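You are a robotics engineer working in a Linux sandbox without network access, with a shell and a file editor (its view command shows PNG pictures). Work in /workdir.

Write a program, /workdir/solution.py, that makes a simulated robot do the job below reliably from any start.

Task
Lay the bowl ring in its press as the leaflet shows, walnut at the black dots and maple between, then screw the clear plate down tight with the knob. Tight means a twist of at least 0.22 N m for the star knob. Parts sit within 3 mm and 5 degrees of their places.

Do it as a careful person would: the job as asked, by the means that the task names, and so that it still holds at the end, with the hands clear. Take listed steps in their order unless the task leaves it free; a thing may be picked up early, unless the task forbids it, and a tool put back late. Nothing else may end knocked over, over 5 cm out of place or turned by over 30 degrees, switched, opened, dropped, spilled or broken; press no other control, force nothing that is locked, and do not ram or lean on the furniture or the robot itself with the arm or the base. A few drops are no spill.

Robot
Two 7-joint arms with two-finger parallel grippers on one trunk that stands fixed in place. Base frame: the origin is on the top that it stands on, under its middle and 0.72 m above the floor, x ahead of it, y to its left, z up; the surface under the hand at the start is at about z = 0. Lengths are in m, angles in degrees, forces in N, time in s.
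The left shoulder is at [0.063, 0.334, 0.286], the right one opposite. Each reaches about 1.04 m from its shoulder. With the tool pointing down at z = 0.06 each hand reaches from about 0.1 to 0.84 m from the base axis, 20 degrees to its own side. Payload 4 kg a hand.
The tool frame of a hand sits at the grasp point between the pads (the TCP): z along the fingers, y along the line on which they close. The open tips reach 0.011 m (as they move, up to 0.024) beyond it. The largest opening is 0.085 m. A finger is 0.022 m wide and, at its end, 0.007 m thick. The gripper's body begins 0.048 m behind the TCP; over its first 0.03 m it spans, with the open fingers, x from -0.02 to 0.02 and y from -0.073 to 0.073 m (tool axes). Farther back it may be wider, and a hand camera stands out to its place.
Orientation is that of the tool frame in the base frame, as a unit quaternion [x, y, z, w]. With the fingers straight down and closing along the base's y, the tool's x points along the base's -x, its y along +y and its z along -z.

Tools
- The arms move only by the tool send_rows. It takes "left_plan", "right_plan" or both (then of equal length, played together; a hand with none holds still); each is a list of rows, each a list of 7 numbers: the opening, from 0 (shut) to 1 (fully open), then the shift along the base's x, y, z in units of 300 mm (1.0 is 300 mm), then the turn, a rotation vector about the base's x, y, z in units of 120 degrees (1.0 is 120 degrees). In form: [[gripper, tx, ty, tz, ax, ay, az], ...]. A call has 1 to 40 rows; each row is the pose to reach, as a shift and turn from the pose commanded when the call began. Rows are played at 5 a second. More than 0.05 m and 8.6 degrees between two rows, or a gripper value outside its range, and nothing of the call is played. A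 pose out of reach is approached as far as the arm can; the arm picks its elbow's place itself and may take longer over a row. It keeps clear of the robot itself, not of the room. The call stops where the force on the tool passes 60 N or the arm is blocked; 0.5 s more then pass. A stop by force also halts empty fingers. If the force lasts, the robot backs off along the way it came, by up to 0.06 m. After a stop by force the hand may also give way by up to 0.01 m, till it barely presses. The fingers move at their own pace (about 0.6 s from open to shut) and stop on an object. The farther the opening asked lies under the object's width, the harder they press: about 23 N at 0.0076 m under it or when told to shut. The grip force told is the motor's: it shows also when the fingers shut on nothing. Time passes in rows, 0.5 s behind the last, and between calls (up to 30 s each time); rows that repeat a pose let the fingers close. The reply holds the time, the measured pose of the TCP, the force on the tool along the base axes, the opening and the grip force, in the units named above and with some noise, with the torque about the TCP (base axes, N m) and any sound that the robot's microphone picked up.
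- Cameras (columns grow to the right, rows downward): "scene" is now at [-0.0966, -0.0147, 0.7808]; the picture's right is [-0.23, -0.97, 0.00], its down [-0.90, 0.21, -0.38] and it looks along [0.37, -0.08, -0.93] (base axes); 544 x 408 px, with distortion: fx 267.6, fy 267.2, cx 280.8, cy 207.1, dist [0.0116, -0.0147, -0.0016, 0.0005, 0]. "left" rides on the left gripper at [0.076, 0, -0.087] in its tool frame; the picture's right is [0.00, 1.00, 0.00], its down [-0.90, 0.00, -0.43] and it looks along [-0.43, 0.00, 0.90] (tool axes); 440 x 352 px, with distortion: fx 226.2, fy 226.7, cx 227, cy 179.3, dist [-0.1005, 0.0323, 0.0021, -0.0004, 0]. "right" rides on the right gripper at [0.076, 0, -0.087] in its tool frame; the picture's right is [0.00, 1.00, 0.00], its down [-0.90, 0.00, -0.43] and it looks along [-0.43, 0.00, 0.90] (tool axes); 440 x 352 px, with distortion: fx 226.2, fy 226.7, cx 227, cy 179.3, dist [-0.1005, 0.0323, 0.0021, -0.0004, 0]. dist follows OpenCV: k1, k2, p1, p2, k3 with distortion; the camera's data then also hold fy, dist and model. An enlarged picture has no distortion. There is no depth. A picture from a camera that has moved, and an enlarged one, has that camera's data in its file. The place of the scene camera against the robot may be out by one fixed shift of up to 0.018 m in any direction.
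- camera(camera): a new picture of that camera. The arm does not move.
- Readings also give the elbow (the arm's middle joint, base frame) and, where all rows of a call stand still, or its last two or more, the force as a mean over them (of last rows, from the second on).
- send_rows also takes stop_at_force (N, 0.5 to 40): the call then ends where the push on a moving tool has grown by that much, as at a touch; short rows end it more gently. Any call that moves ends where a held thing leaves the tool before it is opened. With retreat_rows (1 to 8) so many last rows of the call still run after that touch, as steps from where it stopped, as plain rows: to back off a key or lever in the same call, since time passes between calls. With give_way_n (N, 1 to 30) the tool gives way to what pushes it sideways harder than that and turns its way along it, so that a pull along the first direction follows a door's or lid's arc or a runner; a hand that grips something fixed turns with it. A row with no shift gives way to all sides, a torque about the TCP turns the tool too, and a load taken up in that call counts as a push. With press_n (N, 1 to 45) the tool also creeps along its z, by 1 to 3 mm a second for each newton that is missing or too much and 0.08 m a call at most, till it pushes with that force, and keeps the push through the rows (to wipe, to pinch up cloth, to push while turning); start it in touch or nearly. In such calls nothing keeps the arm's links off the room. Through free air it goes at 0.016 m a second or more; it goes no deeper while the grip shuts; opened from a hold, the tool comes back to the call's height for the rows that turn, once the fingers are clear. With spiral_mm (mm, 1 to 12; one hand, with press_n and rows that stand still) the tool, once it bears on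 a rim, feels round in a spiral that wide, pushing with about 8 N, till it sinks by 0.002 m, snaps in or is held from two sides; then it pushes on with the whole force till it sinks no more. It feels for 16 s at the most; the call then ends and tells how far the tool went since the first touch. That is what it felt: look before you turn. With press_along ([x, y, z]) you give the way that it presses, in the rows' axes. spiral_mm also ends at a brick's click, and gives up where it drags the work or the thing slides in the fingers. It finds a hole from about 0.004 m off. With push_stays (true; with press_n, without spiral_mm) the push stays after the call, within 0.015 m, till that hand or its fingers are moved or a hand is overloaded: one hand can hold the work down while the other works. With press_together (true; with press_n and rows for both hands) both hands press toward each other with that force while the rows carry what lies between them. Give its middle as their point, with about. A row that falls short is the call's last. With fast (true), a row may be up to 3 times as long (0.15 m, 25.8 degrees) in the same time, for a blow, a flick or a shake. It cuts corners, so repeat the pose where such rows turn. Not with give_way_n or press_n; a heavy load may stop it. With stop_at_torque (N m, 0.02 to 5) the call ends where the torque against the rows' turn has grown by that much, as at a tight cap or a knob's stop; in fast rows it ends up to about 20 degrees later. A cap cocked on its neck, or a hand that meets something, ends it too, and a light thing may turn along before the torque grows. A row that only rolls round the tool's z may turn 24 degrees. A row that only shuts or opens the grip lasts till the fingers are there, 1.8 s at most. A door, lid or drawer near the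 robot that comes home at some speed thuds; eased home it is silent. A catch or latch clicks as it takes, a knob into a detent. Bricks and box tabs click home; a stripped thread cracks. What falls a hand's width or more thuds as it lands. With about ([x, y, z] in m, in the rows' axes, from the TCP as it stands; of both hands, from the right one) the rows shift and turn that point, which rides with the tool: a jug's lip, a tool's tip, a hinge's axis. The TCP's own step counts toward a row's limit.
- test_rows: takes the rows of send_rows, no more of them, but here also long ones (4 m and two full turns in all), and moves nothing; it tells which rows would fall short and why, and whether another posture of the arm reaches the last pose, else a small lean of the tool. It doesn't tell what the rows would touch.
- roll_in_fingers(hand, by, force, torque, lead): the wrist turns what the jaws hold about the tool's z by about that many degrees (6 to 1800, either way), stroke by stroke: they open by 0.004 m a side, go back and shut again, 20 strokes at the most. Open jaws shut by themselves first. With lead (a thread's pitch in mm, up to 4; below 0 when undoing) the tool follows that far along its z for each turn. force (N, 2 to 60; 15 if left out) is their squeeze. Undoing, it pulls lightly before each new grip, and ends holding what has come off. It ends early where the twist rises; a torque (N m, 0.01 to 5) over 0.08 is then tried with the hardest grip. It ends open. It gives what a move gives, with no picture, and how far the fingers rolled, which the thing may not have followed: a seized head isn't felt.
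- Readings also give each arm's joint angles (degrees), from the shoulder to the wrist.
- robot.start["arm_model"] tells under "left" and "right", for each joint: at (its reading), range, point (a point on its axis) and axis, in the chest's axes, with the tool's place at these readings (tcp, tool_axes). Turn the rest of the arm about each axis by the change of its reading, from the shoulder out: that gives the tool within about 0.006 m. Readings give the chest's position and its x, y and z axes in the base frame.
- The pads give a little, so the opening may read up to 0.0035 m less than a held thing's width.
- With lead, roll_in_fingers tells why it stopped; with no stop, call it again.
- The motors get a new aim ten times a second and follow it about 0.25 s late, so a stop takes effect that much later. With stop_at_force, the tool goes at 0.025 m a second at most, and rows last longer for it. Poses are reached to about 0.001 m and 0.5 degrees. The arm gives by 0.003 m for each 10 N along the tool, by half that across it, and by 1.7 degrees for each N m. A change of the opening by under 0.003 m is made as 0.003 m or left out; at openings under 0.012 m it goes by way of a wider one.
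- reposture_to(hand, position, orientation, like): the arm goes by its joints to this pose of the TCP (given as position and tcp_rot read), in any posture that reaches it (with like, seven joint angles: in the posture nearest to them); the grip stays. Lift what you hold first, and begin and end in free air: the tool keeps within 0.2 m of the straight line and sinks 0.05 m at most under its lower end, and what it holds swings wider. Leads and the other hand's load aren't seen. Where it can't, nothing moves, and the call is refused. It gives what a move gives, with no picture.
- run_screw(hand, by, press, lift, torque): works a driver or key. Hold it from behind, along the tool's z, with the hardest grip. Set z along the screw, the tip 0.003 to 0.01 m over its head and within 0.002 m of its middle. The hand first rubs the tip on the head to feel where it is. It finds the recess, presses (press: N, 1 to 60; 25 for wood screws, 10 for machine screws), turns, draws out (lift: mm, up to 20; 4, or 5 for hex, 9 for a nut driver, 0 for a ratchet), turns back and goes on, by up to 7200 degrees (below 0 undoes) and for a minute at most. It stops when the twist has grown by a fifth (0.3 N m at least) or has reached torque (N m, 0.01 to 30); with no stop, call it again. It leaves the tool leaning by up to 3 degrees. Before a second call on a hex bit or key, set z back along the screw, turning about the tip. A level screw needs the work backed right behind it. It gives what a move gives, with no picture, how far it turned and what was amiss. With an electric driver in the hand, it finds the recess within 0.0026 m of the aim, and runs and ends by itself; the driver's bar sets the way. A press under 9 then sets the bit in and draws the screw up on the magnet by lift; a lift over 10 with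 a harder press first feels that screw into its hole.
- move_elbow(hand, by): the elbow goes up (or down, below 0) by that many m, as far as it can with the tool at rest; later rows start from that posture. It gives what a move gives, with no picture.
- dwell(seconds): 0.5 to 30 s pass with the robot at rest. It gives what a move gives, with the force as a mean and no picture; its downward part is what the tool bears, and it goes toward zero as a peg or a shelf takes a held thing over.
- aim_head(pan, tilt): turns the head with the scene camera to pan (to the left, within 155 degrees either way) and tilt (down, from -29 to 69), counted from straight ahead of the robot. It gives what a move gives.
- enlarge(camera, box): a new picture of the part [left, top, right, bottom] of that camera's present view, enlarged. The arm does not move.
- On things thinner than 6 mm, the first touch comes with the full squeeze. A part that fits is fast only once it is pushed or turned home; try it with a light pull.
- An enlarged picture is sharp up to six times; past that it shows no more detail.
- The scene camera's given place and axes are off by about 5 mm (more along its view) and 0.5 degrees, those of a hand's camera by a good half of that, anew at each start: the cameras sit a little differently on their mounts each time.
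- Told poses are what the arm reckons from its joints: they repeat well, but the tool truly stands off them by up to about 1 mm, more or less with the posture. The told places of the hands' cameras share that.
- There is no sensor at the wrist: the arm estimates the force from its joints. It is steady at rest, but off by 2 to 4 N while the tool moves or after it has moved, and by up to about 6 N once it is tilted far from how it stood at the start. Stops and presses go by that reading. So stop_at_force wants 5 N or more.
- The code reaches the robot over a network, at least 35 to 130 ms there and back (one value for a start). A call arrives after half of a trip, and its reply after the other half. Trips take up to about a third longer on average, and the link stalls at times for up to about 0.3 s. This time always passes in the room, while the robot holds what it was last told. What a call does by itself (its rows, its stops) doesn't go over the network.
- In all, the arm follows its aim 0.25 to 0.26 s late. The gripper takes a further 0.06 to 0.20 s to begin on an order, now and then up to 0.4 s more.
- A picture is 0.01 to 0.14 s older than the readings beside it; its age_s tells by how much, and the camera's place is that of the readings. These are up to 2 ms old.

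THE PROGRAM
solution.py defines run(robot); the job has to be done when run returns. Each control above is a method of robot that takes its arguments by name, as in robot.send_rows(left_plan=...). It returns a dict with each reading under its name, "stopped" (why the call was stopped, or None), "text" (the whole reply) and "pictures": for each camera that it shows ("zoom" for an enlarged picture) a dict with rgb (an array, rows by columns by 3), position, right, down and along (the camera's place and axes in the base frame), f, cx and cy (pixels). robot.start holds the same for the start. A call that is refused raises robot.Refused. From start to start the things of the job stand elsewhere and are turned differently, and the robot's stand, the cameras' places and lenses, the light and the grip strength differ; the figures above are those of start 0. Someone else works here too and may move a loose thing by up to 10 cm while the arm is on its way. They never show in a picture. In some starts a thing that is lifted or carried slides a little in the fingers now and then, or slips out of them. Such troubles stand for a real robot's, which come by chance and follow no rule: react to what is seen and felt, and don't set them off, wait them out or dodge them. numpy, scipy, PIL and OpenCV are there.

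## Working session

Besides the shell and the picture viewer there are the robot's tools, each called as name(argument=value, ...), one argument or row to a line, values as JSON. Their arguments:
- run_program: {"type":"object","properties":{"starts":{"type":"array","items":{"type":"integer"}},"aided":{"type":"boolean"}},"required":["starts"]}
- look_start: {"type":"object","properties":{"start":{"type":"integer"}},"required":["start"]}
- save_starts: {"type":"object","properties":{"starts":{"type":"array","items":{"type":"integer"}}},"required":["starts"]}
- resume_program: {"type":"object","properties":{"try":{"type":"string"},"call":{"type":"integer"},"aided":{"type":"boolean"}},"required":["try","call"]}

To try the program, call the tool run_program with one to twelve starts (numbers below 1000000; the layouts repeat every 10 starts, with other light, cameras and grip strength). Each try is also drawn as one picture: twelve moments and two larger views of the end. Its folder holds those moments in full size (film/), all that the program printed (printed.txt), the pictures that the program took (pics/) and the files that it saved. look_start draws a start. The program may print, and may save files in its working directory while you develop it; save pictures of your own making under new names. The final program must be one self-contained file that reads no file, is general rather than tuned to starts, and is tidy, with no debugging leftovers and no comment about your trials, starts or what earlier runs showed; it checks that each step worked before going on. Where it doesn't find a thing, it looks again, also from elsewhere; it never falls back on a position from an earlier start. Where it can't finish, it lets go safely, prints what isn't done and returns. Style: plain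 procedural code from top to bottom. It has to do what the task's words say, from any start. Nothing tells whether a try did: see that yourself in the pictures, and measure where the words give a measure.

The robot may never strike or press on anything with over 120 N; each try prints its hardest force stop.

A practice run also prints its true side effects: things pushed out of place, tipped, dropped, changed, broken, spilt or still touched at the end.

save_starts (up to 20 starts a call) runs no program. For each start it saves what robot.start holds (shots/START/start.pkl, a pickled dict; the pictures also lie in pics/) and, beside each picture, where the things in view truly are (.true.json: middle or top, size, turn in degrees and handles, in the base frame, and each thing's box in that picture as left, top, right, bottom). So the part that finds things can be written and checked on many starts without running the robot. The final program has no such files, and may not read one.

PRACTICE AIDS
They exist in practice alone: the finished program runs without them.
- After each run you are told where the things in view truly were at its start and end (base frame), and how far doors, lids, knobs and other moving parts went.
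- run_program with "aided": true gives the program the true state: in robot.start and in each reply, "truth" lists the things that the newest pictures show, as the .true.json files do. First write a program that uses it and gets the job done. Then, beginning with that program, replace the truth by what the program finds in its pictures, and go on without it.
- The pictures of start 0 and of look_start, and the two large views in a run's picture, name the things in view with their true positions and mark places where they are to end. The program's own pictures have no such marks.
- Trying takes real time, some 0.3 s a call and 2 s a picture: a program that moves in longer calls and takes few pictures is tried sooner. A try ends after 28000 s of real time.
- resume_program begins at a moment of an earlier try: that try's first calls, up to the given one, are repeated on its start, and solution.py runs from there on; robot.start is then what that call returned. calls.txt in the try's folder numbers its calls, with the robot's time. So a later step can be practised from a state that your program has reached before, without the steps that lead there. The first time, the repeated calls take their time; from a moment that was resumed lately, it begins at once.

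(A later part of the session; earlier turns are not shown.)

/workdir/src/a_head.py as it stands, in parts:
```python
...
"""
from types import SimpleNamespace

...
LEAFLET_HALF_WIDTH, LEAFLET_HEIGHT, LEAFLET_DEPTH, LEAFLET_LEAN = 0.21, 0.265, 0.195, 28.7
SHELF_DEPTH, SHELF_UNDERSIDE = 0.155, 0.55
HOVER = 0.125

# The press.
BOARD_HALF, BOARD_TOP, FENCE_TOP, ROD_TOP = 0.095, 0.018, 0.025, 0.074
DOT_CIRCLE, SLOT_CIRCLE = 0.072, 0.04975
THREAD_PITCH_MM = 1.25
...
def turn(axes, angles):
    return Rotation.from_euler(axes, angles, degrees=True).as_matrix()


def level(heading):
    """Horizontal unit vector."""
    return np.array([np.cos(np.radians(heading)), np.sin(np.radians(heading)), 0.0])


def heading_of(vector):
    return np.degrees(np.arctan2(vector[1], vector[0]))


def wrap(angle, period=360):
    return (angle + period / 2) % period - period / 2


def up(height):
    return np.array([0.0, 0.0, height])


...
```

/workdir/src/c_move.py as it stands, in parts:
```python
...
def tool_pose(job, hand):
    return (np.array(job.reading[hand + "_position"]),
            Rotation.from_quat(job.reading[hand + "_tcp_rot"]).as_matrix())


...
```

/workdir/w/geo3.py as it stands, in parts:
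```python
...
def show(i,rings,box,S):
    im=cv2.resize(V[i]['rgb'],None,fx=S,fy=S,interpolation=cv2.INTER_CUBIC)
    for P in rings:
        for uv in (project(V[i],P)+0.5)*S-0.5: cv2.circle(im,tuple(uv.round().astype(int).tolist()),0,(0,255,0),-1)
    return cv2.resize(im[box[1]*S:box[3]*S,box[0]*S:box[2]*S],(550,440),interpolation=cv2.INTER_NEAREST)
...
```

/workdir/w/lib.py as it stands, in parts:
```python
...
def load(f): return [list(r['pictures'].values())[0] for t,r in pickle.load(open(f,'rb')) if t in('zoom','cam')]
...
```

View /workdir/w/a.png

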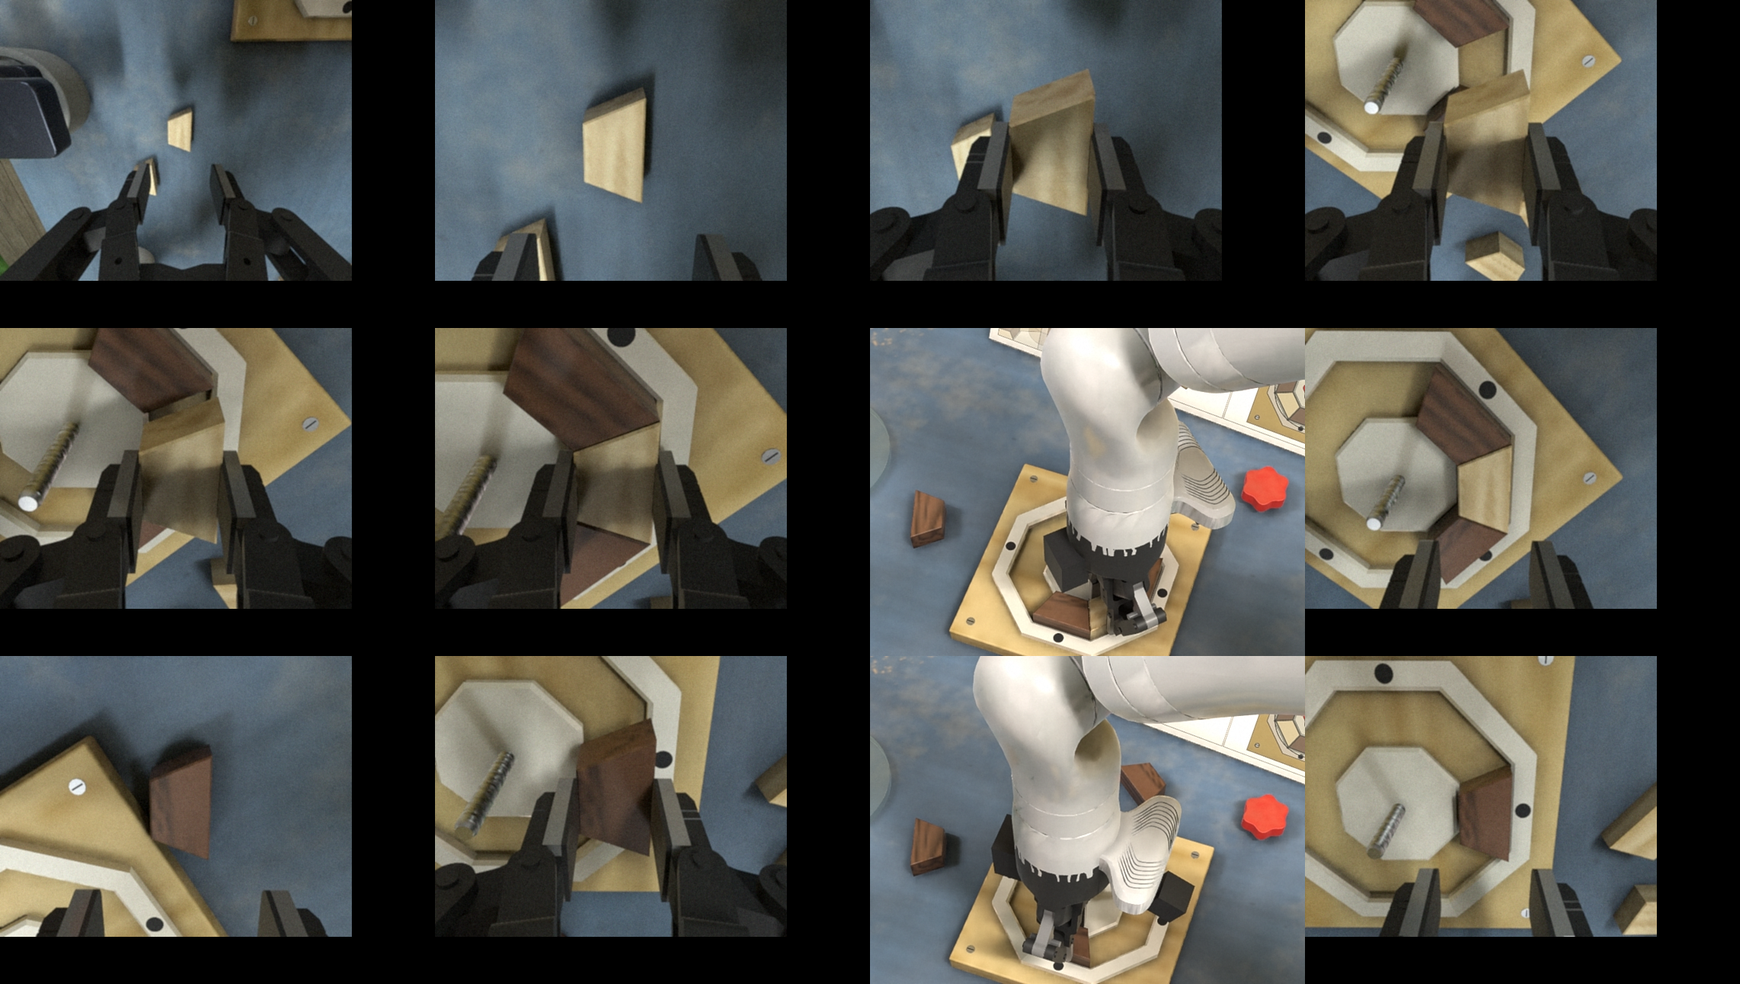

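```bash
cd /workdir; cat > src/d_see.py <<'EOF'
# ---------------------------------------------------------------- pictures

def project(picture, points):
    """Pixels at which points of the base frame show."""
    offset = np.asarray(points, float) - picture["position"]
    depth = np.maximum(offset @ picture["along"], 1e-3)
    x, y = offset @ picture["right"] / depth, offset @ picture["down"] / depth
    if "dist" in picture:
        k1, k2, p1, p2, k3 = picture["dist"]
        r2 = np.minimum(x * x + y * y, 2.5)
        gain = 1 + r2 * (k1 + r2 * (k2 + r2 * k3))
        x, y = (x * gain + 2 * p1 * x * y + p2 * (r2 + 2 * x * x),
                y * gain + 2 * p2 * x * y + p1 * (r2 + 2 * y * y))
    return np.stack([picture["f"] * x + picture["cx"],
                     picture.get("fy", picture["f"]) * y + picture["cy"]], -1)


def sample(image, pixels):
    """An image's values at a grid of pixels; NaN outside it."""
    pixels = np.clip(pixels, -9999, 9999).astype(np.float32)
    return cv2.remap(image.astype(np.float32), pixels[..., 0], pixels[..., 1], cv2.INTER_LINEAR,
                     borderValue=(np.nan,) * 3)


def remounted(picture, error):
    """The picture with its camera shifted and turned by a mounting error, in its own axes."""
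    axes = np.c_[picture["right"], picture["down"], picture["along"]]
    right, down, along = (axes @ Rotation.from_rotvec(error[3:]).as_matrix()).T
    return dict(picture, position=picture["position"] + axes @ error[:3],
                right=right, down=down, along=along)


def take_picture(job, camera, target=None, radius=None):
    """A whole picture, or one enlarged to show that radius around a target."""
    picture = job.robot.camera(camera=camera)["pictures"][camera] if target is None else None
    if picture is None:
        lens = camera_now(job, camera)
        height, width = lens["rgb"].shape[:2]
        half = lens["f"] * radius / ((target - lens["position"]) @ lens["along"])
        half = np.minimum(half * np.array([width / height, 1]), [width / 2, height / 2])
        middle = np.clip(project(lens, target), half, np.array([width, height]) - half)
        box = np.clip(np.r_[middle - half, middle + half], 0, [width, height] * 2)
        picture = job.robot.enlarge(camera=camera, box=box.round().tolist())["pictures"]["zoom"]
    return remounted(picture, job.mount_error[camera])


def camera_now(job, camera):
    """The data of a camera as it stands, worked out from an earlier picture."""
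    lens = job.lens[camera]
    if camera == "scene":
        return lens
    position, axes = tool_pose(job, camera)
    return dict(lens, position=position + axes @ lens["position"],
                **{key: axes @ lens[key] for key in ("right", "down", "along")})


def ground_grid(middle, half_x, half_y, cell):
    """A level grid of points; rows run along x, columns along y."""
    x, y = np.meshgrid(np.arange(-half_x, half_x, cell), np.arange(-half_y, half_y, cell),
                       indexing="ij")
    return middle + np.stack([x, y, np.zeros_like(x)], -1)


def tints(rgb):
    """Red over blue, red over green and brightness, as logarithms."""
    log = np.log(np.asarray(rgb, np.float32) + 4)
    return np.stack([log[..., 0] - log[..., 2], log[..., 0] - log[..., 1], log[..., 1]], -1)


def tints_against_bench(picture):
    """The picture's tints less those of the blue bench top, which cancels the light's cast."""
    image = tints(picture["rgb"])
    pixels = image.reshape(-1, 3)
    pixels = pixels[pixels[:, 2] > np.percentile(pixels[:, 2], 20)]
    blue = pixels[pixels[:, 0] < np.percentile(pixels[:, 0], 4) + 0.17]
    return image - np.median(blue, axis=0)


def fill_outline(picture, points):
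    """Mask of the pixels that a convex body covers."""
    mask = np.zeros(picture["rgb"].shape[:2], np.uint8)
    pixels = np.clip(project(picture, points), -3000, 3000)
    return cv2.fillConvexPoly(mask, cv2.convexHull((pixels * 8).round().astype(np.int32)), 1,
                              shift=3) > 0


def prism(outline, bottom, top):
    return np.array([[x, y, z] for z in (bottom, top) for x, y in outline])


def polygon(radius, corners, first=0.0):
    return [radius * level(first + 360 * k / corners)[:2] for k in range(corners)]


def placed(points, pose):
    return pose[0] + points @ pose[1].T


# ---------------------------------------------------------------- the room and the press

def strongest_line(points, length):
    """The line across the view, of at most that length, which most points lie on."""
    best = (0, None)
    for heading in np.arange(-30, 30.1, 1.0):
        ahead, aside = points @ level(heading), points @ level(heading + 90)
        for distance in np.unique((ahead / 0.004).round()) * 0.004:
            on = np.sort(aside[np.abs(ahead - distance) < 0.005])
            if len(on) > best[0]:
                counts = np.searchsorted(on, on + length) - np.arange(len(on))
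                first = int(counts.argmax())
                if counts[first] > best[0]:
                    best = (counts[first], (heading, distance, on[first:first + counts[first]]))
    if best[0] < 30:
        return None
    heading, distance, on = best[1]
    middle = distance * level(heading) + (on[0] + on[-1]) / 2 * level(heading + 90)
    return SimpleNamespace(middle=middle, normal=level(heading), half_width=length - np.ptp(on) / 2)


def find_room(picture):
    """The wall and the foot of the leaflet: where the blue bench top ends, away from the robot."""
    grid = ground_grid(np.array([0.65, 0, 0]), 0.4, 0.9, 0.005)
    view = sample(tints_against_bench(picture), project(picture, grid))
    blue = (view[..., 0] < 0.2) & (view[..., 2] > -0.8)
    ends = blue[:-11] & blue[2:-9] & blue[3:-8] & ~blue[4:-7] & ~blue[5:-6]
    white = (view[5:-6, :, 0] < 0.55) & (view[5:-6, :, 2] > 0.3)
    wood = view[11:, :, 0] > 0.65
    points = grid[4:-7]
    return strongest_line(points[ends & wood & ~white], 2.0), \
        strongest_line(points[ends & white], 2 * LEAFLET_HALF_WIDTH + 0.01)


def find_press(picture):
    """The middle of the press: a white hub and a white fence on a yellow board."""
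    cell = 0.004
    grid = ground_grid(np.array([0.25, 0, FENCE_TOP]), 0.45, 0.7, cell)
    warm = np.nan_to_num(sample(tints_against_bench(picture), project(picture, grid))[..., 0])
    radius = np.linalg.norm(ground_grid(np.zeros(3), 0.102, 0.102, cell) + [0.002, 0.002, 0], axis=2)
    bands = [cv2.filter2D(warm, -1, band / band.sum(), borderType=cv2.BORDER_CONSTANT)
             for band in (np.float32((radius > a) & (radius < b))
                          for a, b in ((0, 0.03), (0.042, 0.06), (0.069, 0.079), (0.087, 0.096)))]
    score = np.minimum(bands[1], bands[3]) - np.maximum(bands[0], bands[2])
    best = np.unravel_index(score.argmax(), score.shape)
    return grid[best] * [1, 1, 0] if score[best] > 0.15 else None


def find_dots(picture, middle):
    """Pixels of the four black dots on the fence, and the heading of the first; None if unseen."""
    cell = 0.0007
    grid = ground_grid(middle + up(FENCE_TOP), 0.1, 0.1, cell)
    view = sample(picture["rgb"].max(2), project(picture, grid))
    view = np.nan_to_num(view, nan=np.nanmedian(view))
    around = cv2.morphologyEx(view, cv2.MORPH_CLOSE,
                              cv2.getStructuringElement(cv2.MORPH_ELLIPSE, (19, 19)))
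    dark = cv2.GaussianBlur(1 - view / np.maximum(around, 1), (0, 0), 3)
    peaks = (dark == cv2.dilate(dark, np.ones((15, 15)))) & (dark > 0.4)
    peaks &= np.abs(np.linalg.norm(grid - middle, axis=2) - np.hypot(DOT_CIRCLE, FENCE_TOP)) < 0.014
    spots = []
    for row, column in np.argwhere(peaks):
        window = np.s_[max(row - 9, 0):row + 10, max(column - 9, 0):column + 10]
        weight = np.clip((0.7 - view[window] / around[row, column]) / 0.3, 0, 1)
        if 0.5 < weight.sum() * cell ** 2 / (np.pi * DOT_RADIUS ** 2) < 1.6:
            spots.append(np.tensordot(weight, grid[window], 2) / weight.sum())
    for four in combinations(spots, 4):
        centre = np.mean(four, axis=0)
        four = np.array(sorted(four, key=lambda spot: heading_of(spot - centre)))
        headings = np.array([heading_of(spot - centre) for spot in four]) - 90 * np.arange(4)
        if np.ptp(headings) < 3 and np.allclose(np.linalg.norm(four - centre, axis=1),
                                                DOT_CIRCLE, atol=0.004):
            return four
    return None


EOF
python3 - <<'EOF'
import re
s=open('/workdir/src/a_head.py').read()
s=s.replace("from types import","from itertools import combinations\nfrom types import").replace("DOT_CIRCLE, SLOT_CIRCLE = 0.072, 0.04975","DOT_CIRCLE, DOT_RADIUS, SLOT_CIRCLE = 0.072, 0.0044, 0.04975")
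open('/workdir/src/a_head.py','w').write(s)
EOF
cat src/a_head.py src/b_arm.py src/c_move.py src/d_see.py > w/sol.py; cat > w/t4.py <<'EOF'
import sys,pickle,json,time; sys.path.insert(0,'w')
from sol import *
from lib import load
np.set_printoptions(precision=3,suppress=True,linewidth=200)
for k in range(20):
    s=pickle.load(open(f'shots/{k}/start.pkl','rb')); pic=s['pictures']['scene']
    t0=time.time(); wall,leaf=find_room(pic); P=find_press(pic)
    t=[t for c in('scene','left','right') for t in json.load(open(f'shots/{k}/pics/000_{c}.true.json'))['things'] if 'leaflet' in t['name']][0]
    n=level(t['yaw']+90); foot=np.array(t['centre'])*[1,1,0]-0.0965*n
    print(k,P,wall and ((wall.middle@wall.normal-P@wall.normal).round(3),heading_of(wall.normal).round()),leaf and ((leaf.middle-foot)[:2],(heading_of(leaf.normal)-heading_of(n)).round(),leaf.half_width.round(3)),round(time.time()-t0,2))
for f,c in (('runs/006_start15/log.pkl',(0.315,0.155,0)),('runs/004_start5/log.pkl',(0.305,0.15,0)),('runs/005_start3/log.pkl',(0.16,0.195,0))):
    for p in load(f)[:7]:
        d=find_dots(p,np.array(c)); print(None if d is None else (d.mean(0)*1000).round(1),end=' ')
    print()
EOF
python3 w/t4.py
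```

```text
0 [ 0.204 -0.148  0.   ] (np.float64(0.479), np.float64(1.0)) (array([0.003, 0.001]), np.float64(1.0), np.float64(0.219)) 0.14
1 [0.32  0.152 0.   ] (np.float64(0.492), np.float64(0.0)) (array([ 0.026, -0.048]), np.float64(0.0), np.float64(0.264)) 0.09
2 [ 0.26 -0.2   0.  ] (np.float64(0.485), np.float64(-1.0)) (array([ 0.01 , -0.011]), np.float64(0.0), np.float64(0.217)) 0.08
3 [0.16 0.2  0.  ] (np.float64(0.484), np.float64(0.0)) (array([0.007, 0.008]), np.float64(0.0), np.float64(0.22)) 0.08
4 [0.212 0.144 0.   ] (np.float64(0.484), np.float64(0.0)) (array([ 0.014, -0.002]), np.float64(0.0), np.float64(0.218)) 0.09
5 [0.316 0.156 0.   ] (np.float64(0.488), np.float64(0.0)) (array([0.019, 0.007]), np.float64(0.0), np.float64(0.216)) 0.11
6 [0.26 0.2  0.  ] (np.float64(0.484), np.float64(0.0)) (array([ 0.013, -0.003]), np.float64(1.0), np.float64(0.219)) 0.08
7 [0.312 0.152 0.   ] (np.float64(0.483), np.float64(-1.0)) (array([0.011, 0.   ]), np.float64(0.0), np.float64(0.22)) 0.08
8 [ 0.264 -0.184  0.   ] (np.float64(0.487), np.float64(1.0)) (array([ 0.018, -0.008]), np.float64(1.0), np.float64(0.228)) 0.07
9 [0.208 0.148 0.   ] (np.float64(0.484), np.float64(0.0)) (array([ 0.006, -0.002]), np.float64(1.0), np.float64(0.217)) 0.07
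10 [ 0.22  -0.152  0.   ] (np.float64(0.484), np.float64(0.0)) (array([ 0.018, -0.004]), np.float64(1.0), np.float64(0.219)) 0.07
11 [0.32  0.148 0.   ] (np.float64(0.484), np.float64(0.0)) (array([ 0.022, -0.002]), np.float64(0.0), np.float64(0.219)) 0.07
12 [ 0.268 -0.2    0.   ] (np.float64(0.488), np.float64(0.0)) (array([ 0.022, -0.017]), np.float64(1.0), np.float64(0.217)) 0.07
13 [0.156 0.2   0.   ] (np.float64(0.488), np.float64(0.0)) (array([0.004, 0.001]), np.float64(0.0), np.float64(0.218)) 0.07
14 [0.212 0.148 0.   ] (np.float64(0.48), np.float64(0.0)) (array([0.009, 0.003]), np.float64(0.0), np.float64(0.217)) 0.07
15 [0.316 0.16  0.   ] (np.float64(0.488), np.float64(0.0)) (array([0.016, 0.011]), np.float64(0.0), np.float64(0.216)) 0.07
16 [0.26  0.208 0.   ] (np.float64(0.476), np.float64(0.0)) (array([0.008, 0.008]), np.float64(1.0), np.float64(0.219)) 0.07
17 [0.316 0.152 0.   ] (np.float64(0.488), np.float64(0.0)) (array([ 0.016, -0.002]), np.float64(-1.0), np.float64(0.217)) 0.07
18 [ 0.244 -0.2    0.   ] (np.float64(0.48), np.float64(0.0)) (array([-0.005, -0.023]), np.float64(1.0), np.float64(0.233)) 0.07
19 [0.204 0.144 0.   ] (np.float64(0.487), np.float64(-1.0)) (array([ 0.003, -0.01 ]), np.float64(0.0), np.float64(0.22)) 0.07
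[309.1 149.8  25. ] [308.5 150.5  25. ] [308.4 150.7  25. ] [309.3 151.7  25. ] [310.  151.3  25. ] [308.5 150.6  25. ] None 
[310.4 150.8  25. ] None [308.  150.2  25. ] [308.  149.8  25. ] [307.7 150.2  25. ] None [311.4 150.   25. ] 
[162.9 200.2  25. ] [161.  198.5  25. ] [159.  200.4  25. ] [160.2 202.4  25. ] None None None 
```

```bash
cd /workdir; cat > w/t5.py <<'EOF'
import sys,pickle,json,time; sys.path.insert(0,'w')
from sol import *
from lib import load
np.set_printoptions(precision=2,suppress=True,linewidth=200)
import matplotlib
EOF
cat > w/t5.py <<'EOF'
import sys,pickle,json,time; sys.path.insert(0,'w')
from sol import *
from lib import load
np.set_printoptions(precision=2,suppress=True,linewidth=200)
L=pickle.load(open('runs/010_start5/log.pkl','rb'))
pics=[L[i][2]['pictures']['zoom'] for i in(4,48,67,56,58)]+[load('runs/004_start5/log.pkl')[0],load('runs/005_start3/log.pkl')[3],load('runs/005_start3/log.pkl')[4],load('runs/006_start15/log.pkl')[9],load('runs/006_start15/log.pkl')[13]]
pics+=[pickle.load(open(f'shots/{k}/start.pkl','rb'))['pictures']['scene'] for k in (5,9)]
P=np.array([[0,0,0],[0.3,0.16,-1.2],[0.3,0.16,0.7],[0.84,0.44,-0.35],[0.64,0.26,0.5],[0.98,0.38,0.2],[1.45,1.08,-0.35],[1.0,0.31,0.5]])
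col=np.array([[0,0,120],[0,0,0],[255,255,255],[120,60,20],[0,255,0],[255,128,0],[255,0,0],[200,200,0]],np.uint8)
ims=[]
for p in pics:
    t=cv2.GaussianBlur(tints_against_bench(p),(0,0),0.8)
    d=(t[:,:,None]-P); d=np.stack([d[...,0]*0.7,(d[...,0]-d[...,1]*2)*0.8,d[...,1],d[...,2]*0.12],-1)
    c=(d**2).sum(-1).argmin(-1)
    ims.append(np.hstack([cv2.resize(p['rgb'],(300,240)),cv2.resize(col[c],(300,240))]))
cv2.imwrite('w/a.png',np.vstack([np.hstack(ims[i:i+3]) for i in range(0,12,3)])[...,::-1])
for k in range(0,20,2):
    p=pickle.load(open(f'shots/{k}/start.pkl','rb'))['pictures']['scene']; c=find_press(p)
    pts=np.array([[c+up(0.018)+0.05*level(a) for a in range(0,360,10)]]); print(np.median(sample(tints_against_bench(p),project(p,pts))[0],0),end=' ')
EOF
python3 w/t5.py
```

```text
[0.8  0.29 0.17] [0.8  0.29 0.12] [0.79 0.29 0.16] [0.83 0.31 0.28] [0.76 0.27 0.25] [0.78 0.28 0.16] [0.78 0.29 0.2 ] [0.78 0.28 0.18] [0.79 0.29 0.39] [0.79 0.29 0.22] 
```

View /workdir/w/a.png

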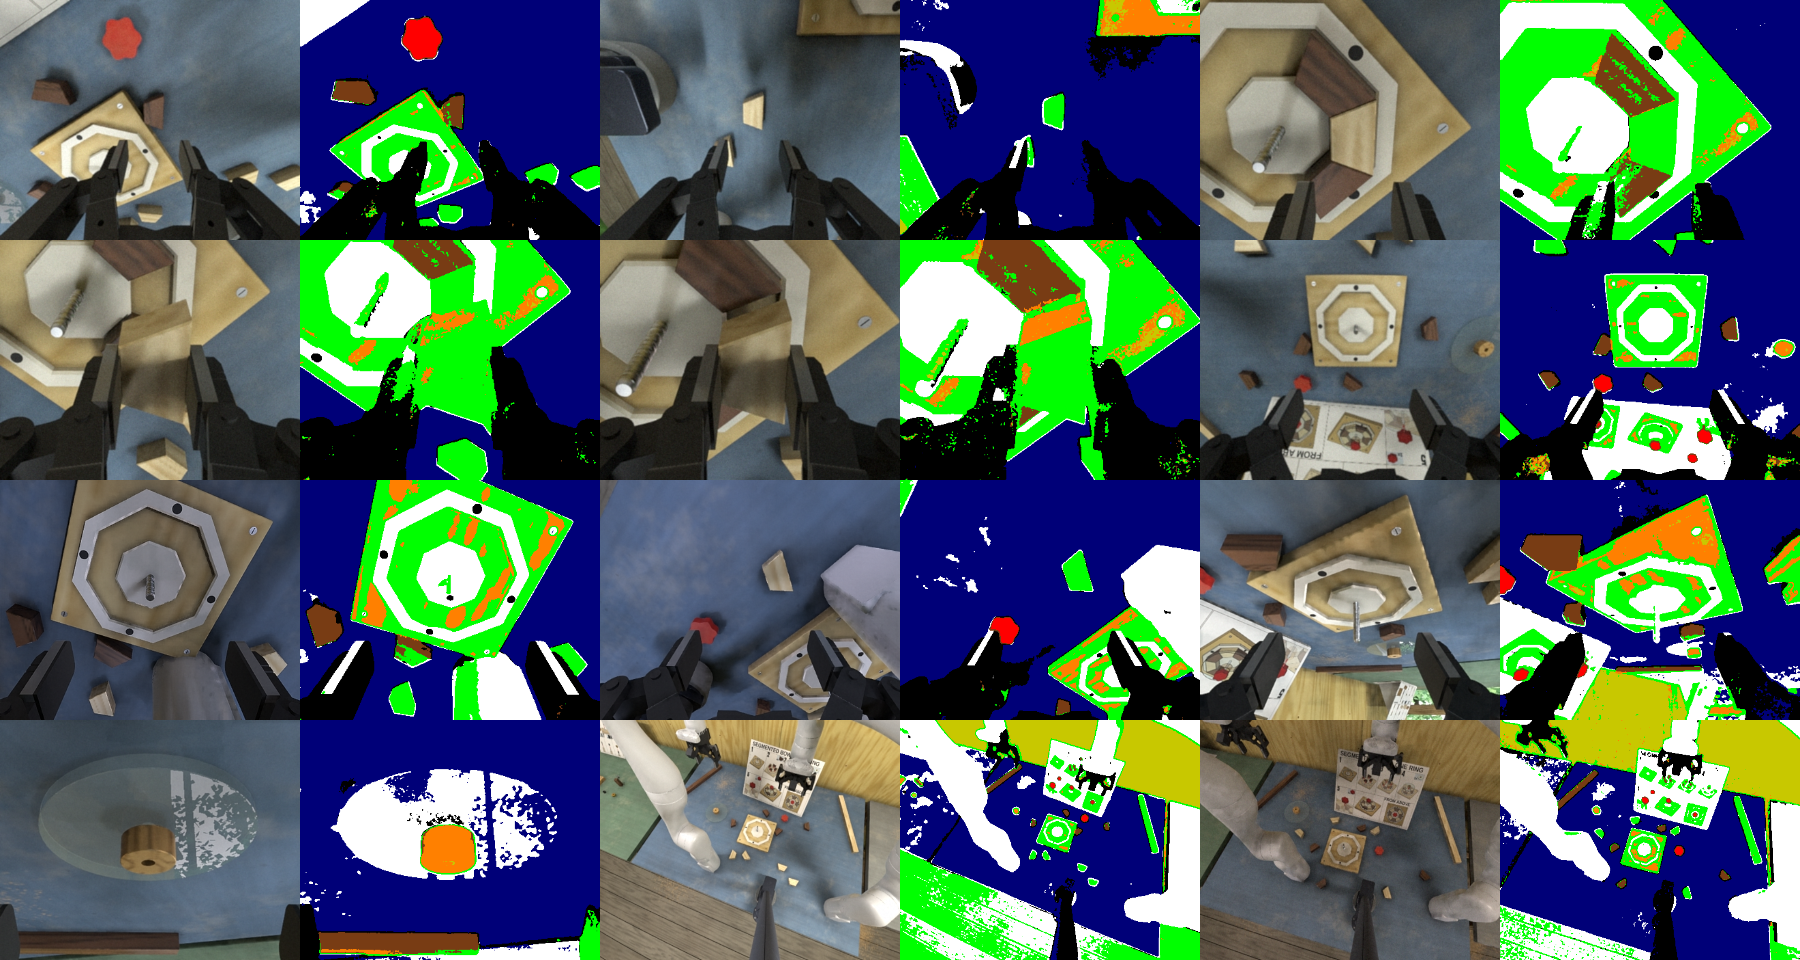

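```bash
cd /workdir; cat > src/e_parts.py <<'EOF'
# ---------------------------------------------------------------- the loose parts

def shape_of(kind):
    """The body of a part that the fingers take: a prism about the part's origin.

    A segment's x points at its long side. Height is that of the origin over
    the part's underside; depth is how far the finger tips go past the origin.
    """
    if kind == "plate":
        return SimpleNamespace(outline=polygon(0.017, 24), half=0.009, height=0.019, depth=0.005,
                               width=0.034, radius=0.071, headings=[0], grips=range(0, 360, 20))
    if kind == "knob":
        star = [(0.0201 + 0.0016 * np.cos(np.radians(6 * a))) * level(a)[:2]
                for a in range(0, 360, 10)]
        return SimpleNamespace(outline=star, half=0.0065, height=0.0165, depth=0.008,
                               width=0.039, radius=0.022, headings=range(0, 60, 10),
                               grips=range(30, 360, 60))
    trapezoid = [(0.014, -0.026), (0.014, 0.026), (-0.014, 0.0144), (-0.014, -0.0144)]
    return SimpleNamespace(outline=trapezoid, half=0.011, height=0.011, depth=0.001,
                           width=0.028, radius=0.03, headings=range(0, 360, 10), grips=(0, 180))


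def corners_of(kind):
    shape = shape_of(kind)
    return prism(shape.outline, -shape.half, shape.half)


def press_mask(job, picture):
    press = (job.press, turn("Z", job.press_heading))
    board = prism(polygon(np.sqrt(2) * (BOARD_HALF + 0.001), 4, 45), 0, BOARD_TOP)
    ring = prism(polygon(0.07, 8, 22.5), BOARD_TOP, BOARD_TOP + 0.022)
    return fill_outline(picture, placed(board, press)) | fill_outline(picture, placed(ring, press))


def kind_of(warm, red, bright):
    """The part that has these tints against the bench."""
    redness = red - 0.4 * warm
    if redness > 0.27:
        return "knob"
    if redness - 0.1 * bright > 0.055:
        return "walnut"
    return "plate" if warm - 0.3 * bright > 0.68 else "maple"


def spot_parts(job, picture):
    """The loose parts that a picture shows on the bench, with their rough places."""
    cell = 0.002
    grid = ground_grid(np.array([0.25, 0, 0.014]), 0.55, 0.9, cell)
    pixels = project(picture, grid)
    view = cv2.GaussianBlur(sample(tints_against_bench(picture), pixels), (0, 0), 0.7)
    offset = grid - job.leaflet.middle
    hidden = (offset @ job.leaflet.normal > 0) & (
        np.abs(offset @ np.cross(up(1), job.leaflet.normal)) < job.leaflet.half_width)
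    hidden |= ~(sample(press_mask(job, picture), pixels) < 0.5)
    hidden |= (grid - job.wall.middle) @ job.wall.normal > 0
    warm = (view[..., 0] > WARM) & (view[..., 2] > -1.5) & ~hidden
    solid = cv2.morphologyEx(np.uint8(warm), cv2.MORPH_OPEN, disc(7))
    count, labels, boxes, _ = cv2.connectedComponentsWithStats(solid)
    parts = []
    for label in range(1, count):
        left, top, wide, high, area = boxes[label]
        if not 3.5e-4 < area * cell ** 2 < 5.5e-3 or max(wide, high) * cell > 0.13:
            continue
        window = np.s_[max(top - 12, 0):top + high + 12, max(left - 12, 0):left + wide + 12]
        blob = np.uint8(labels[window] == label)
        around = view[window][(cv2.dilate(blob, disc(21)) > cv2.dilate(blob, disc(7)))
                              & ~hidden[window]]
        tint = np.median(view[window][cv2.erode(blob, disc(3)) > 0], axis=0)
        bench = around[around[:, 0] < 0.2]
        if len(bench) > 0.25 * len(around):
            tint[2] -= 0.5 * np.median(bench[:, 2])
        kind = kind_of(*tint)
        if len(bench) > 0.25 * len(around) or (kind == "plate" and np.mean(around[:, 0] < WARM) > 0.7):
            parts.append(SimpleNamespace(kind=kind, position=grid[window][blob > 0].mean(0), tint=tint))
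    return parts


def match_outline(job, picture, kind, near, rests):
    """For each way of resting, the pose near a place whose outline best covers the part's tint."""
    cell, height = 0.001, 0.014
    grid = ground_grid(near * [1, 1, 0] + up(height), 0.075, 0.075, cell)
    pixels = project(picture, grid)
    view = sample(tints_against_bench(picture), pixels)
    votes = np.clip((view[..., 0] - WARM + 0.08) / 0.1, -1, 1)
    votes[~(sample(press_mask(job, picture), pixels) < 0.5) | ~(view[..., 2] > -1.6)] = -0.1
    votes = np.nan_to_num(votes)
    eye, matches = picture["position"], []
    for rest_axes, rest_height in rests:
        best = (-np.inf,)
        for heading in shape_of(kind).headings:
            pose = (grid[75, 75] * [1, 1, 0] + up(rest_height), turn("Z", heading) @ rest_axes)
            corners = placed(corners_of(kind), pose)
            flat = eye + (corners - eye) * (height - eye[2]) / (corners[:, 2:] - eye[2])
            outline = ((flat - grid[30, 30])[:, 1::-1] / cell * 8).round().astype(np.int32)
            body = cv2.fillConvexPoly(np.zeros((91, 91), np.float32), cv2.convexHull(outline), 1,
                                      shift=3)
            template = body - 0.5 * (cv2.dilate(body, disc(7)) - body)
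            scores = cv2.matchTemplate(votes, template, cv2.TM_CCORR)
            row, column = np.unravel_index(scores.argmax(), scores.shape)
            if scores[row, column] > best[0]:
                cover = np.mean(votes[row:row + 91, column:column + 91][body > 0] > 0)
                shift = cell * np.array([row - 30, column - 30, 0])
                best = (scores[row, column], cover, (pose[0] + shift, pose[1]))
        matches.append(best)
    return matches


def visible_edges(kind, pose, eye):
    """Points on the edges that show from the eye, and the edges' directions, in part axes."""
    shape, corners = shape_of(kind), corners_of(kind)
    eye, count = (eye - pose[0]) @ pose[1], len(shape.outline)
    after = (np.arange(count) + 1) % count
    normals = np.cross(corners[after] - corners[:count], up(1))
    facing = np.sum(normals * (eye - corners[:count]), axis=1) > 0
    edges = []
    for i, j in enumerate(after):
        if facing[i] or eye[2] < -shape.half:
            edges.append(corners[[i, j]])
        if facing[i] or eye[2] > shape.half:
            edges.append(corners[[count + i, count + j]])
        if facing[i] != facing[j] or (count == 4 and facing[i]):
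            edges.append(corners[[j, count + j]])
    if kind == "plate":
        hole = prism(polygon(0.0043, 16), shape.half, shape.half)
        edges += [hole[[i, i + 1]] for i in range(16)]
    points, directions = [], []
    for start, end in edges:
        pieces = 1 + int(np.linalg.norm(end - start) / 0.0025)
        points += [start + (k + 0.5) / pieces * (end - start) for k in range(pieces)]
        directions += [(end - start) / np.linalg.norm(end - start)] * pieces
    return np.array(points), np.array(directions)


def fit_edges(picture, kind, pose, slides, hinge, reach):
    """Slide a part along two directions and turn it about an axis till its edges fit the picture.

    Gives the pose and a measure of the fit between 0 and 1.
    """
    log = np.log(picture["rgb"].astype(np.float32) + 15)
    colours = np.stack([log.mean(2), 1.5 * (log[..., 0] - log[..., 2]),
                        2.5 * (log[..., 0] + log[..., 2] - 2 * log[..., 1]) / 2], -1)
    scale = picture["f"] / ((pose[0] - picture["position"]) @ picture["along"])
    step = min(0.001, reach / 3)
    while step > 0.00008:
        blur = max(0.9, 0.5 * step * scale)
        smooth = cv2.GaussianBlur(colours, (0, 0), blur)
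        slope_v, slope_u = np.gradient(smooth * 2.5 * blur, axis=(0, 1))
        points, directions = visible_edges(kind, pose, picture["position"])
        offsets = np.arange(-round(reach / step), round(reach / step) + 1) * step
        trials = np.stack(np.meshgrid(offsets, offsets, offsets), -1).reshape(-1, 3)
        positions = pose[0] + trials[:, :2] @ np.array(slides)
        all_axes = Rotation.from_rotvec(trials[:, 2:] / 0.028 * hinge).as_matrix() @ pose[1]
        pixels, ahead = (project(picture, positions[:, None] + p @ all_axes.transpose(0, 2, 1))
                         for p in (points, points + 0.001 * directions))
        along = ahead - pixels
        along /= np.linalg.norm(along, axis=2, keepdims=True) + 1e-9
        across = sample(slope_u, pixels) * along[..., 1:] - sample(slope_v, pixels) * along[..., :1]
        contrast = np.nan_to_num(np.linalg.norm(across, axis=2))
        scores = np.mean(contrast / (contrast + 0.2), axis=1)
        best = int(scores.argmax())
        pose, reach, step = (positions[best], all_axes[best]), 1.6 * step, 0.4 * step
    return pose, scores[best]


def rests_of(kind):
    """The ways in which a part can rest on a level top: its axes, and the height of its origin."""
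    rests = [(np.eye(3), shape_of(kind).height)]
    if kind in ("walnut", "maple"):
        for face in (0, 180, 112.5):
            axes = turn("YZ", [90, -face])
            rests.append((axes, -(corners_of(kind) @ axes[2]).min()))
    return rests


def locate_part(job, picture, part):
    """The exact pose of a part that was spotted in a picture; None if nothing of its shape fits."""
    matches = match_outline(job, picture, part.kind, part.position, rests_of(part.kind))
    best = None
    for index, (score, cover, pose) in enumerate(matches):
        if cover > 0.7 and score > 0.85 * max(match[0] for match in matches):
            pose, fit = fit_edges(picture, part.kind, pose, np.eye(3)[:2], up(1), 0.004)
            fit += 0.03 * (index == 0)
            if best is None or fit > best.fit:
                best = SimpleNamespace(kind=part.kind, position=pose[0], axes=pose[1], fit=fit,
                                       flat=index == 0)
    return best


EOF
python3 - <<'EOF'
s=open('/workdir/src/a_head.py').read()
s=s.replace("HOVER = 0.125\n","HOVER = 0.125\n# Wood and red plastic exceed the blue top by this much in the logarithm of red over blue.\nWARM = 0.44\n")
open('/workdir/src/a_head.py','w').write(s)
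s=open('/workdir/src/d_see.py').read()
s=s.replace('''cv2.MORPH_CLOSE,
                              cv2.getStructuringElement(cv2.MORPH_ELLIPSE, (19, 19)))''','cv2.MORPH_CLOSE, disc(19))')
s=s.replace("def tints(rgb)",'''def disc(size):
    return cv2.getStructuringElement(cv2.MORPH_ELLIPSE, (size, size))


def tints(rgb)''').replace("points = grid[4:-7]","points = grid[2:-9]")
open('/workdir/src/d_see.py','w').write(s)
EOF
cat src/[a-e]_*.py > w/sol.py; cat > w/t6.py <<'EOF'
import sys,pickle,json,time; sys.path.insert(0,'w')
from sol import *
np.set_printoptions(precision=2,suppress=True,linewidth=200)
K={'walnut segment':'walnut','maple segment':'maple','press plate':'plate','star knob':'knob'}
for k in range(20):
    s=pickle.load(open(f'shots/{k}/start.pkl','rb')); pic=s['pictures']['scene']
    job=SimpleNamespace(press=find_press(pic),press_heading=0); job.wall,job.leaflet=find_room(pic)
    tr=[t for t in json.load(open(f'shots/{k}/pics/000_scene.true.json'))['things'] if t['name'] in K]
    t0=time.time(); parts=spot_parts(job,pic); out=[]
    for p in parts:
        d=[np.linalg.norm(p.position[:2]-t['centre'][:2]) for t in tr]; j=int(np.argmin(d)) if d else 0
        if d and d[j]<0.03:
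            t=tr.pop(j)
            if K[t['name']]!=p.kind: out.append(f"WRONG {t['name']} {p.kind} {p.tint}")
        else: out.append(f"extra {p.kind} {p.position[:2]} {p.tint}")
    print(k,len(parts),round(time.time()-t0,2),out,'missed',[(t['name'][:5],t['centre'][:2]) for t in tr])
L=pickle.load(open('runs/010_start5/log.pkl','rb'))
pic=L[0][2]['pictures']['scene']; job=SimpleNamespace(press=np.array([0.31,0.15,0]),press_heading=0); job.wall,job.leaflet=find_room(pic)
tr=[t for t in L[0][2]['truth'] if t['name'] in K]
for i in (4,26,48):
    pic=L[i][2]['pictures']['zoom']
    for p in spot_parts(job,pic):
        t0=time.time();f=locate_part(job,pic,p); t=min(tr,key=lambda t:np.linalg.norm(p.position[:2]-t['centre'][:2]))
        print(i,p.kind,p.tint,t['name'],f and ((f.position[:2]-t['centre'][:2])*1000,wrap(heading_of(f.axes[:,0])-t['yaw']-90).round(1),f.flat,f.fit.round(2)),round(time.time()-t0,2))
R=None
for i,(n,kw,r) in enumerate(L):
    if 'right_position' in r: P=np.array(r['right_position']); R=Rotation.from_quat(r['right_tcp_rot']).as_matrix()
    if i in (10,12,14,19,32,34,36,41,54,56,58,63):
        pic=r['pictures']['zoom']; t0=time.time()
        pic=remounted(pic,np.array([-1.76e-3,-0.31e-3,1.37e-3,0.003,0.0003,0.0005]))
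        A=np.c_[R[:,1],np.cross(-R[:,2],R[:,1]),-R[:,2]]
        pose,fit=fit_edges(pic,'maple',(P+R[:,2]*0.025,A),[R[:,0],R[:,2]],R[:,1],0.008)
        print(i,(pose[0]-P)@R*1000,Rotation.from_matrix(pose[1]@A.T).as_rotvec(degrees=True)@R,fit.round(2),round(time.time()-t0,2))
EOF
python3 w/t6.py
```

```text
0 15 0.08 ['extra walnut [-0.12  0.46] [ 0.91  0.35 -1.21]', 'extra maple [-0.07 -0.78] [ 0.47  0.2  -0.24]', 'extra plate [0.28 0.47] [ 0.74  0.24 -0.97]', 'extra plate [0.54 0.47] [ 1.    0.31 -1.25]', 'extra plate [0.64 0.47] [ 0.84  0.25 -0.81]', 'extra plate [ 0.67 -0.75] [ 0.75  0.24 -0.25]', 'extra plate [ 0.68 -0.84] [ 0.63  0.22 -0.25]'] missed []
1 16 0.08 ['extra walnut [ 0.28 -0.47] [ 0.76  0.25 -1.2 ]', 'extra walnut [ 0.4  -0.47] [ 0.83  0.3  -1.15]', 'extra plate [ 0.49 -0.47] [ 0.91  0.28 -0.99]', 'extra plate [ 0.56 -0.47] [ 0.89  0.29 -1.15]', 'extra walnut [ 0.68 -0.48] [ 0.69  0.27 -1.15]', 'extra plate [ 0.78 -0.47] [ 0.77  0.26 -0.56]', 'extra plate [0.78 0.78] [ 0.71  0.21 -0.47]'] missed [('press', [0.175, 0.51])]
2 14 0.06 ['extra walnut [-0.05  0.42] [ 0.91  0.32 -0.99]', 'extra maple [-0.02 -0.83] [ 0.47  0.19 -0.22]', 'extra plate [ 0.6  -0.56] [0.73 0.27 0.06]', 'extra plate [ 0.71 -0.82] [ 0.7   0.23 -0.45]', 'extra plate [0.72 0.43] [ 0.88  0.26 -0.76]'] missed []
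3 9 0.06 ['extra plate [0.62 0.83] [ 0.75  0.22 -0.5 ]'] missed [('press', [0.109, 0.56])]
4 14 0.06 ['extra maple [-0.04 -0.5 ] [ 0.62  0.26 -0.15]', 'extra plate [ 0.36 -0.47] [ 0.93  0.27 -1.1 ]', 'extra plate [ 0.49 -0.47] [ 0.9   0.27 -1.12]', 'extra plate [ 0.66 -0.47] [ 0.82  0.26 -0.71]', 'extra plate [0.67 0.76] [ 0.73  0.19 -0.71]'] missed []
5 11 0.05 ['extra plate [0.78 0.78] [ 0.73  0.2  -0.58]'] missed []
6 11 0.05 ['extra maple [-0.16 -0.21] [ 0.49  0.21 -0.22]', 'extra plate [0.7  0.82] [ 0.55  0.05 -0.83]'] missed [('press', [0.194, 0.606])]
7 11 0.05 ['extra plate [ 0.75 -0.47] [ 0.75  0.26 -0.57]', 'extra plate [0.78 0.29] [ 0.65  0.25 -0.16]'] missed []
8 13 0.05 ['extra plate [-0.06  0.44] [ 1.01  0.29 -1.42]', 'extra plate [0.43 0.44] [ 0.8   0.18 -1.03]', 'extra plate [0.54 0.44] [ 0.78  0.22 -1.18]', 'extra plate [0.71 0.45] [ 0.84  0.24 -0.93]', 'extra plate [ 0.72 -0.8 ] [ 0.66  0.24 -0.6 ]'] missed []
9 16 0.06 ['extra maple [-0.21  0.09] [ 0.47  0.19 -0.17]', 'extra maple [0.2  0.55] [ 0.49  0.21 -0.05]', 'extra plate [0.57 0.76] [ 0.59  0.08 -1.1 ]', 'extra plate [ 0.63 -0.48] [ 0.82  0.26 -1.05]', 'extra plate [0.66 0.76] [ 0.76  0.21 -0.6 ]', 'extra plate [0.67 0.29] [ 0.69  0.26 -0.21]'] missed []
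10 12 0.05 ['extra walnut [0.58 0.47] [ 0.8   0.27 -1.19]', 'extra plate [0.67 0.47] [ 0.8   0.23 -0.47]', 'extra plate [ 0.68 -0.77] [ 0.63  0.22 -0.75]', 'extra plate [0.68 0.85] [ 0.63  0.14 -0.42]'] missed []
11 13 0.06 ['extra plate [ 0.47 -0.47] [ 0.89  0.2  -1.14]', 'extra plate [ 0.58 -0.47] [ 0.85  0.2  -1.15]', 'extra plate [ 0.77 -0.47] [ 0.79  0.26 -0.58]', 'extra plate [0.78 0.77] [ 0.8   0.23 -0.44]'] missed [('press', [0.175, 0.51])]
12 16 0.06 ['extra plate [-0.05  0.42] [ 1.02  0.34 -1.26]', 'extra plate [0.21 0.42] [ 0.71  0.22 -1.13]', 'extra plate [0.3  0.42] [ 0.79  0.24 -1.25]', 'extra plate [0.36 0.42] [ 0.92  0.33 -0.74]', 'extra plate [0.73 0.42] [ 0.9   0.27 -0.5 ]', 'extra plate [ 0.76 -0.82] [ 0.7   0.24 -0.05]', 'extra plate [ 0.76 -0.75] [ 0.72  0.23 -0.23]'] missed []
13 13 0.05 ['extra maple [-0.26 -0.21] [ 0.47  0.2  -0.15]', 'extra plate [0.16 0.82] [ 0.49  0.07 -1.01]', 'extra maple [0.21 0.53] [ 0.48  0.2  -0.01]', 'extra plate [ 0.6  -0.43] [ 0.79  0.26 -0.64]', 'extra plate [0.62 0.81] [ 0.75  0.2  -0.55]'] missed [('maple', [0.16, 0.412]), ('press', [0.109, 0.56])]
14 13 0.05 ['extra walnut [ 0.28 -0.47] [ 0.65  0.23 -1.14]', 'extra walnut [ 0.54 -0.47] [ 0.61  0.27 -1.13]', 'extra plate [ 0.66 -0.48] [ 0.71  0.22 -1.1 ]', 'extra plate [0.66 0.77] [ 0.76  0.16 -0.92]'] missed []
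15 11 0.05 ['extra plate [0.78 0.78] [ 0.73  0.19 -0.58]'] missed []
16 13 0.06 ['extra maple [-0.16 -0.22] [ 0.48  0.21 -0.22]', 'extra maple [ 0.01 -0.41] [ 0.64  0.26 -0.11]', 'extra plate [0.63 0.83] [ 0.54  0.04 -1.03]', 'extra plate [0.71 0.82] [ 0.72  0.17 -0.44]'] missed [('press', [0.194, 0.606])]
17 14 0.06 ['extra plate [ 0.3  -0.47] [ 0.82  0.22 -1.22]', 'extra plate [ 0.47 -0.47] [ 0.91  0.17 -1.13]', 'extra plate [ 0.52 -0.47] [ 0.92  0.23 -1.16]', 'extra plate [ 0.76 -0.48] [ 0.79  0.26 -0.79]', 'extra plate [0.78 0.78] [ 0.77  0.22 -0.63]'] missed [('walnu', [0.182, 0.436])]
18 12 0.05 ['extra plate [0.31 0.41] [ 0.82  0.15 -1.3 ]', 'extra plate [0.35 0.41] [ 0.79  0.23 -1.07]', 'extra plate [0.69 0.42] [ 0.88  0.24 -0.74]', 'extra plate [ 0.7  -0.81] [ 0.68  0.25 -0.63]'] missed []
19 12 0.06 ['extra plate [-0.04 -0.49] [ 0.68  0.29 -0.08]', 'extra walnut [ 0.31 -0.47] [ 0.93  0.33 -1.12]', 'extra plate [ 0.64 -0.48] [ 0.83  0.27 -0.93]', 'extra plate [0.67 0.28] [ 0.75  0.28 -0.31]'] missed [('maple', [0.241, 0.403]), ('press', [0.361, 0.472])]
4 plate [ 0.63  0.24 -0.21] maple segment (array([8.87, 8.23]), np.float64(9.1), True, np.float64(0.48)) 0.06
4 maple [0.62 0.24 0.05] maple segment (array([-1.28,  0.02]), np.float64(-0.2), True, np.float64(0.72)) 0.19
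4 plate [ 0.58  0.23 -0.56] maple segment (array([18.14, -7.84]), np.float64(-87.2), True, np.float64(0.48)) 0.06
4 plate [ 0.66  0.24 -0.37] maple segment (array([14.3 , -8.57]), np.float64(-8.3), True, np.float64(0.49)) 0.06
4 walnut [ 0.58  0.34 -0.65] walnut segment (array([ 1.19, -1.47]), np.float64(4.1), True, np.float64(0.49)) 0.28
4 walnut [ 0.65  0.38 -0.14] walnut segment (array([-2.26, -1.92]), np.float64(0.5), True, np.float64(0.71)) 0.18
4 knob [ 1.36  1.03 -0.36] star knob (array([-1.95, -3.13]), np.float64(150.4), True, np.float64(0.85)) 0.07
4 walnut [ 0.71  0.4  -0.32] walnut segment (array([-0.6 , -2.43]), np.float64(0.3), True, np.float64(0.69)) 0.34
26 walnut [ 0.52  0.22 -1.22] maple segment (array([47.24, 70.97]), np.float64(-63.3), False, np.float64(0.4)) 0.29
26 plate [ 0.54  0.22 -0.47] walnut segment (array([-126.74,   44.63]), np.float64(83.7), True, np.float64(0.5)) 0.06
26 maple [ 0.49  0.2  -0.46] walnut segment (array([-100.6 , -129.05]), np.float64(38.8), True, np.float64(0.53)) 0.29
26 plate [ 0.63  0.26 -0.16] walnut segment (array([ -52.37, -274.48]), np.float64(86.3), True, np.float64(0.33)) 0.06
26 walnut [0.53 0.3  0.  ] walnut segment (array([-0.98, -2.55]), np.float64(0.2), True, np.float64(0.7)) 0.24
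26 knob [0.79 0.65 0.11] star knob (array([-0.51, -2.83]), np.float64(150.6), True, np.float64(0.79)) 0.07
48 maple [0.55 0.23 0.68] maple segment (array([ 0.57, -0.88]), np.float64(-0.6), True, np.float64(0.73)) 0.24
10 [-2.64 -0.   34.28] [-0.    2.05  0.  ] 0.51 0.11
12 [-0.4  -0.   31.64] [-0.   2.7 -0. ] 0.47 0.11
14 [ 0.12  0.   31.16] [-0.    3.52 -0.  ] 0.46 0.1
19 [ 1.2 -0.  30.2] [-0.    1.56 -0.  ] 0.51 0.1
32 [-2.  0. 25.] [-0.    1.72 -0.  ] 0.62 0.1
34 [-1.6   0.   24.36] [-0.   2.7  0. ] 0.59 0.1
36 [-1.6  0.  24.6] [-0.    2.37  0.  ] 0.61 0.09
41 [-1.76 -0.   24.92] [ 0.    2.13 -0.  ] 0.53 0.1
54 [ 0.36 -0.   21.48] [0.   1.64 0.  ] 0.47 0.09
56 [ 2.8  0.  20.6] [-0.    3.27  0.  ] 0.4 0.1
58 [ 5.24  0.   17.52] [-0.    5.65  0.  ] 0.44 0.09
63 [ 2.68 -0.   20.48] [ 0.    2.95 -0.  ] 0.47 0.1
```

```bash
cd /workdir; cat > w/t7.py <<'EOF'
import sys,pickle,json,time; sys.path.insert(0,'w')
from sol import *
L=pickle.load(open('runs/010_start5/log.pkl','rb'))
ims=[]
for i,(n,kw,r) in enumerate(L):
    if 'right_position' in r: P=np.array(r['right_position']); R=Rotation.from_quat(r['right_tcp_rot']).as_matrix()
    if i in (32,54,58):
        pic=r['pictures']['zoom']
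        pic=remounted(pic,np.array([-1.76e-3,-0.31e-3,1.37e-3,0.003,0.0003,0.0005]))
        A=np.c_[R[:,1],np.cross(-R[:,2],R[:,1]),-R[:,2]]
        p0=(P+R[:,2]*0.0227,A)
        pose,fit=fit_edges(pic,'maple',p0,[R[:,0],R[:,2]],R[:,1],0.008)
        S=4; im=cv2.resize((255*(pic['rgb']/255)**0.6).astype(np.uint8),None,fx=S,fy=S,interpolation=cv2.INTER_CUBIC)
        for ps,c in((pose,(255,0,0)),(p0,(0,255,0))):
            for uv in (project(pic,placed(visible_edges('maple',ps,pic['position'])[0],ps))+0.5)*S-0.5: cv2.circle(im,tuple(uv.round().astype(int).tolist()),2,c,-1)
        ims.append(im[70*S:290*S,155*S:305*S])
cv2.imwrite('w/a.png',np.hstack(ims)[...,::-1])
EOF
python3 w/t7.py
```

```text
(no output)
```

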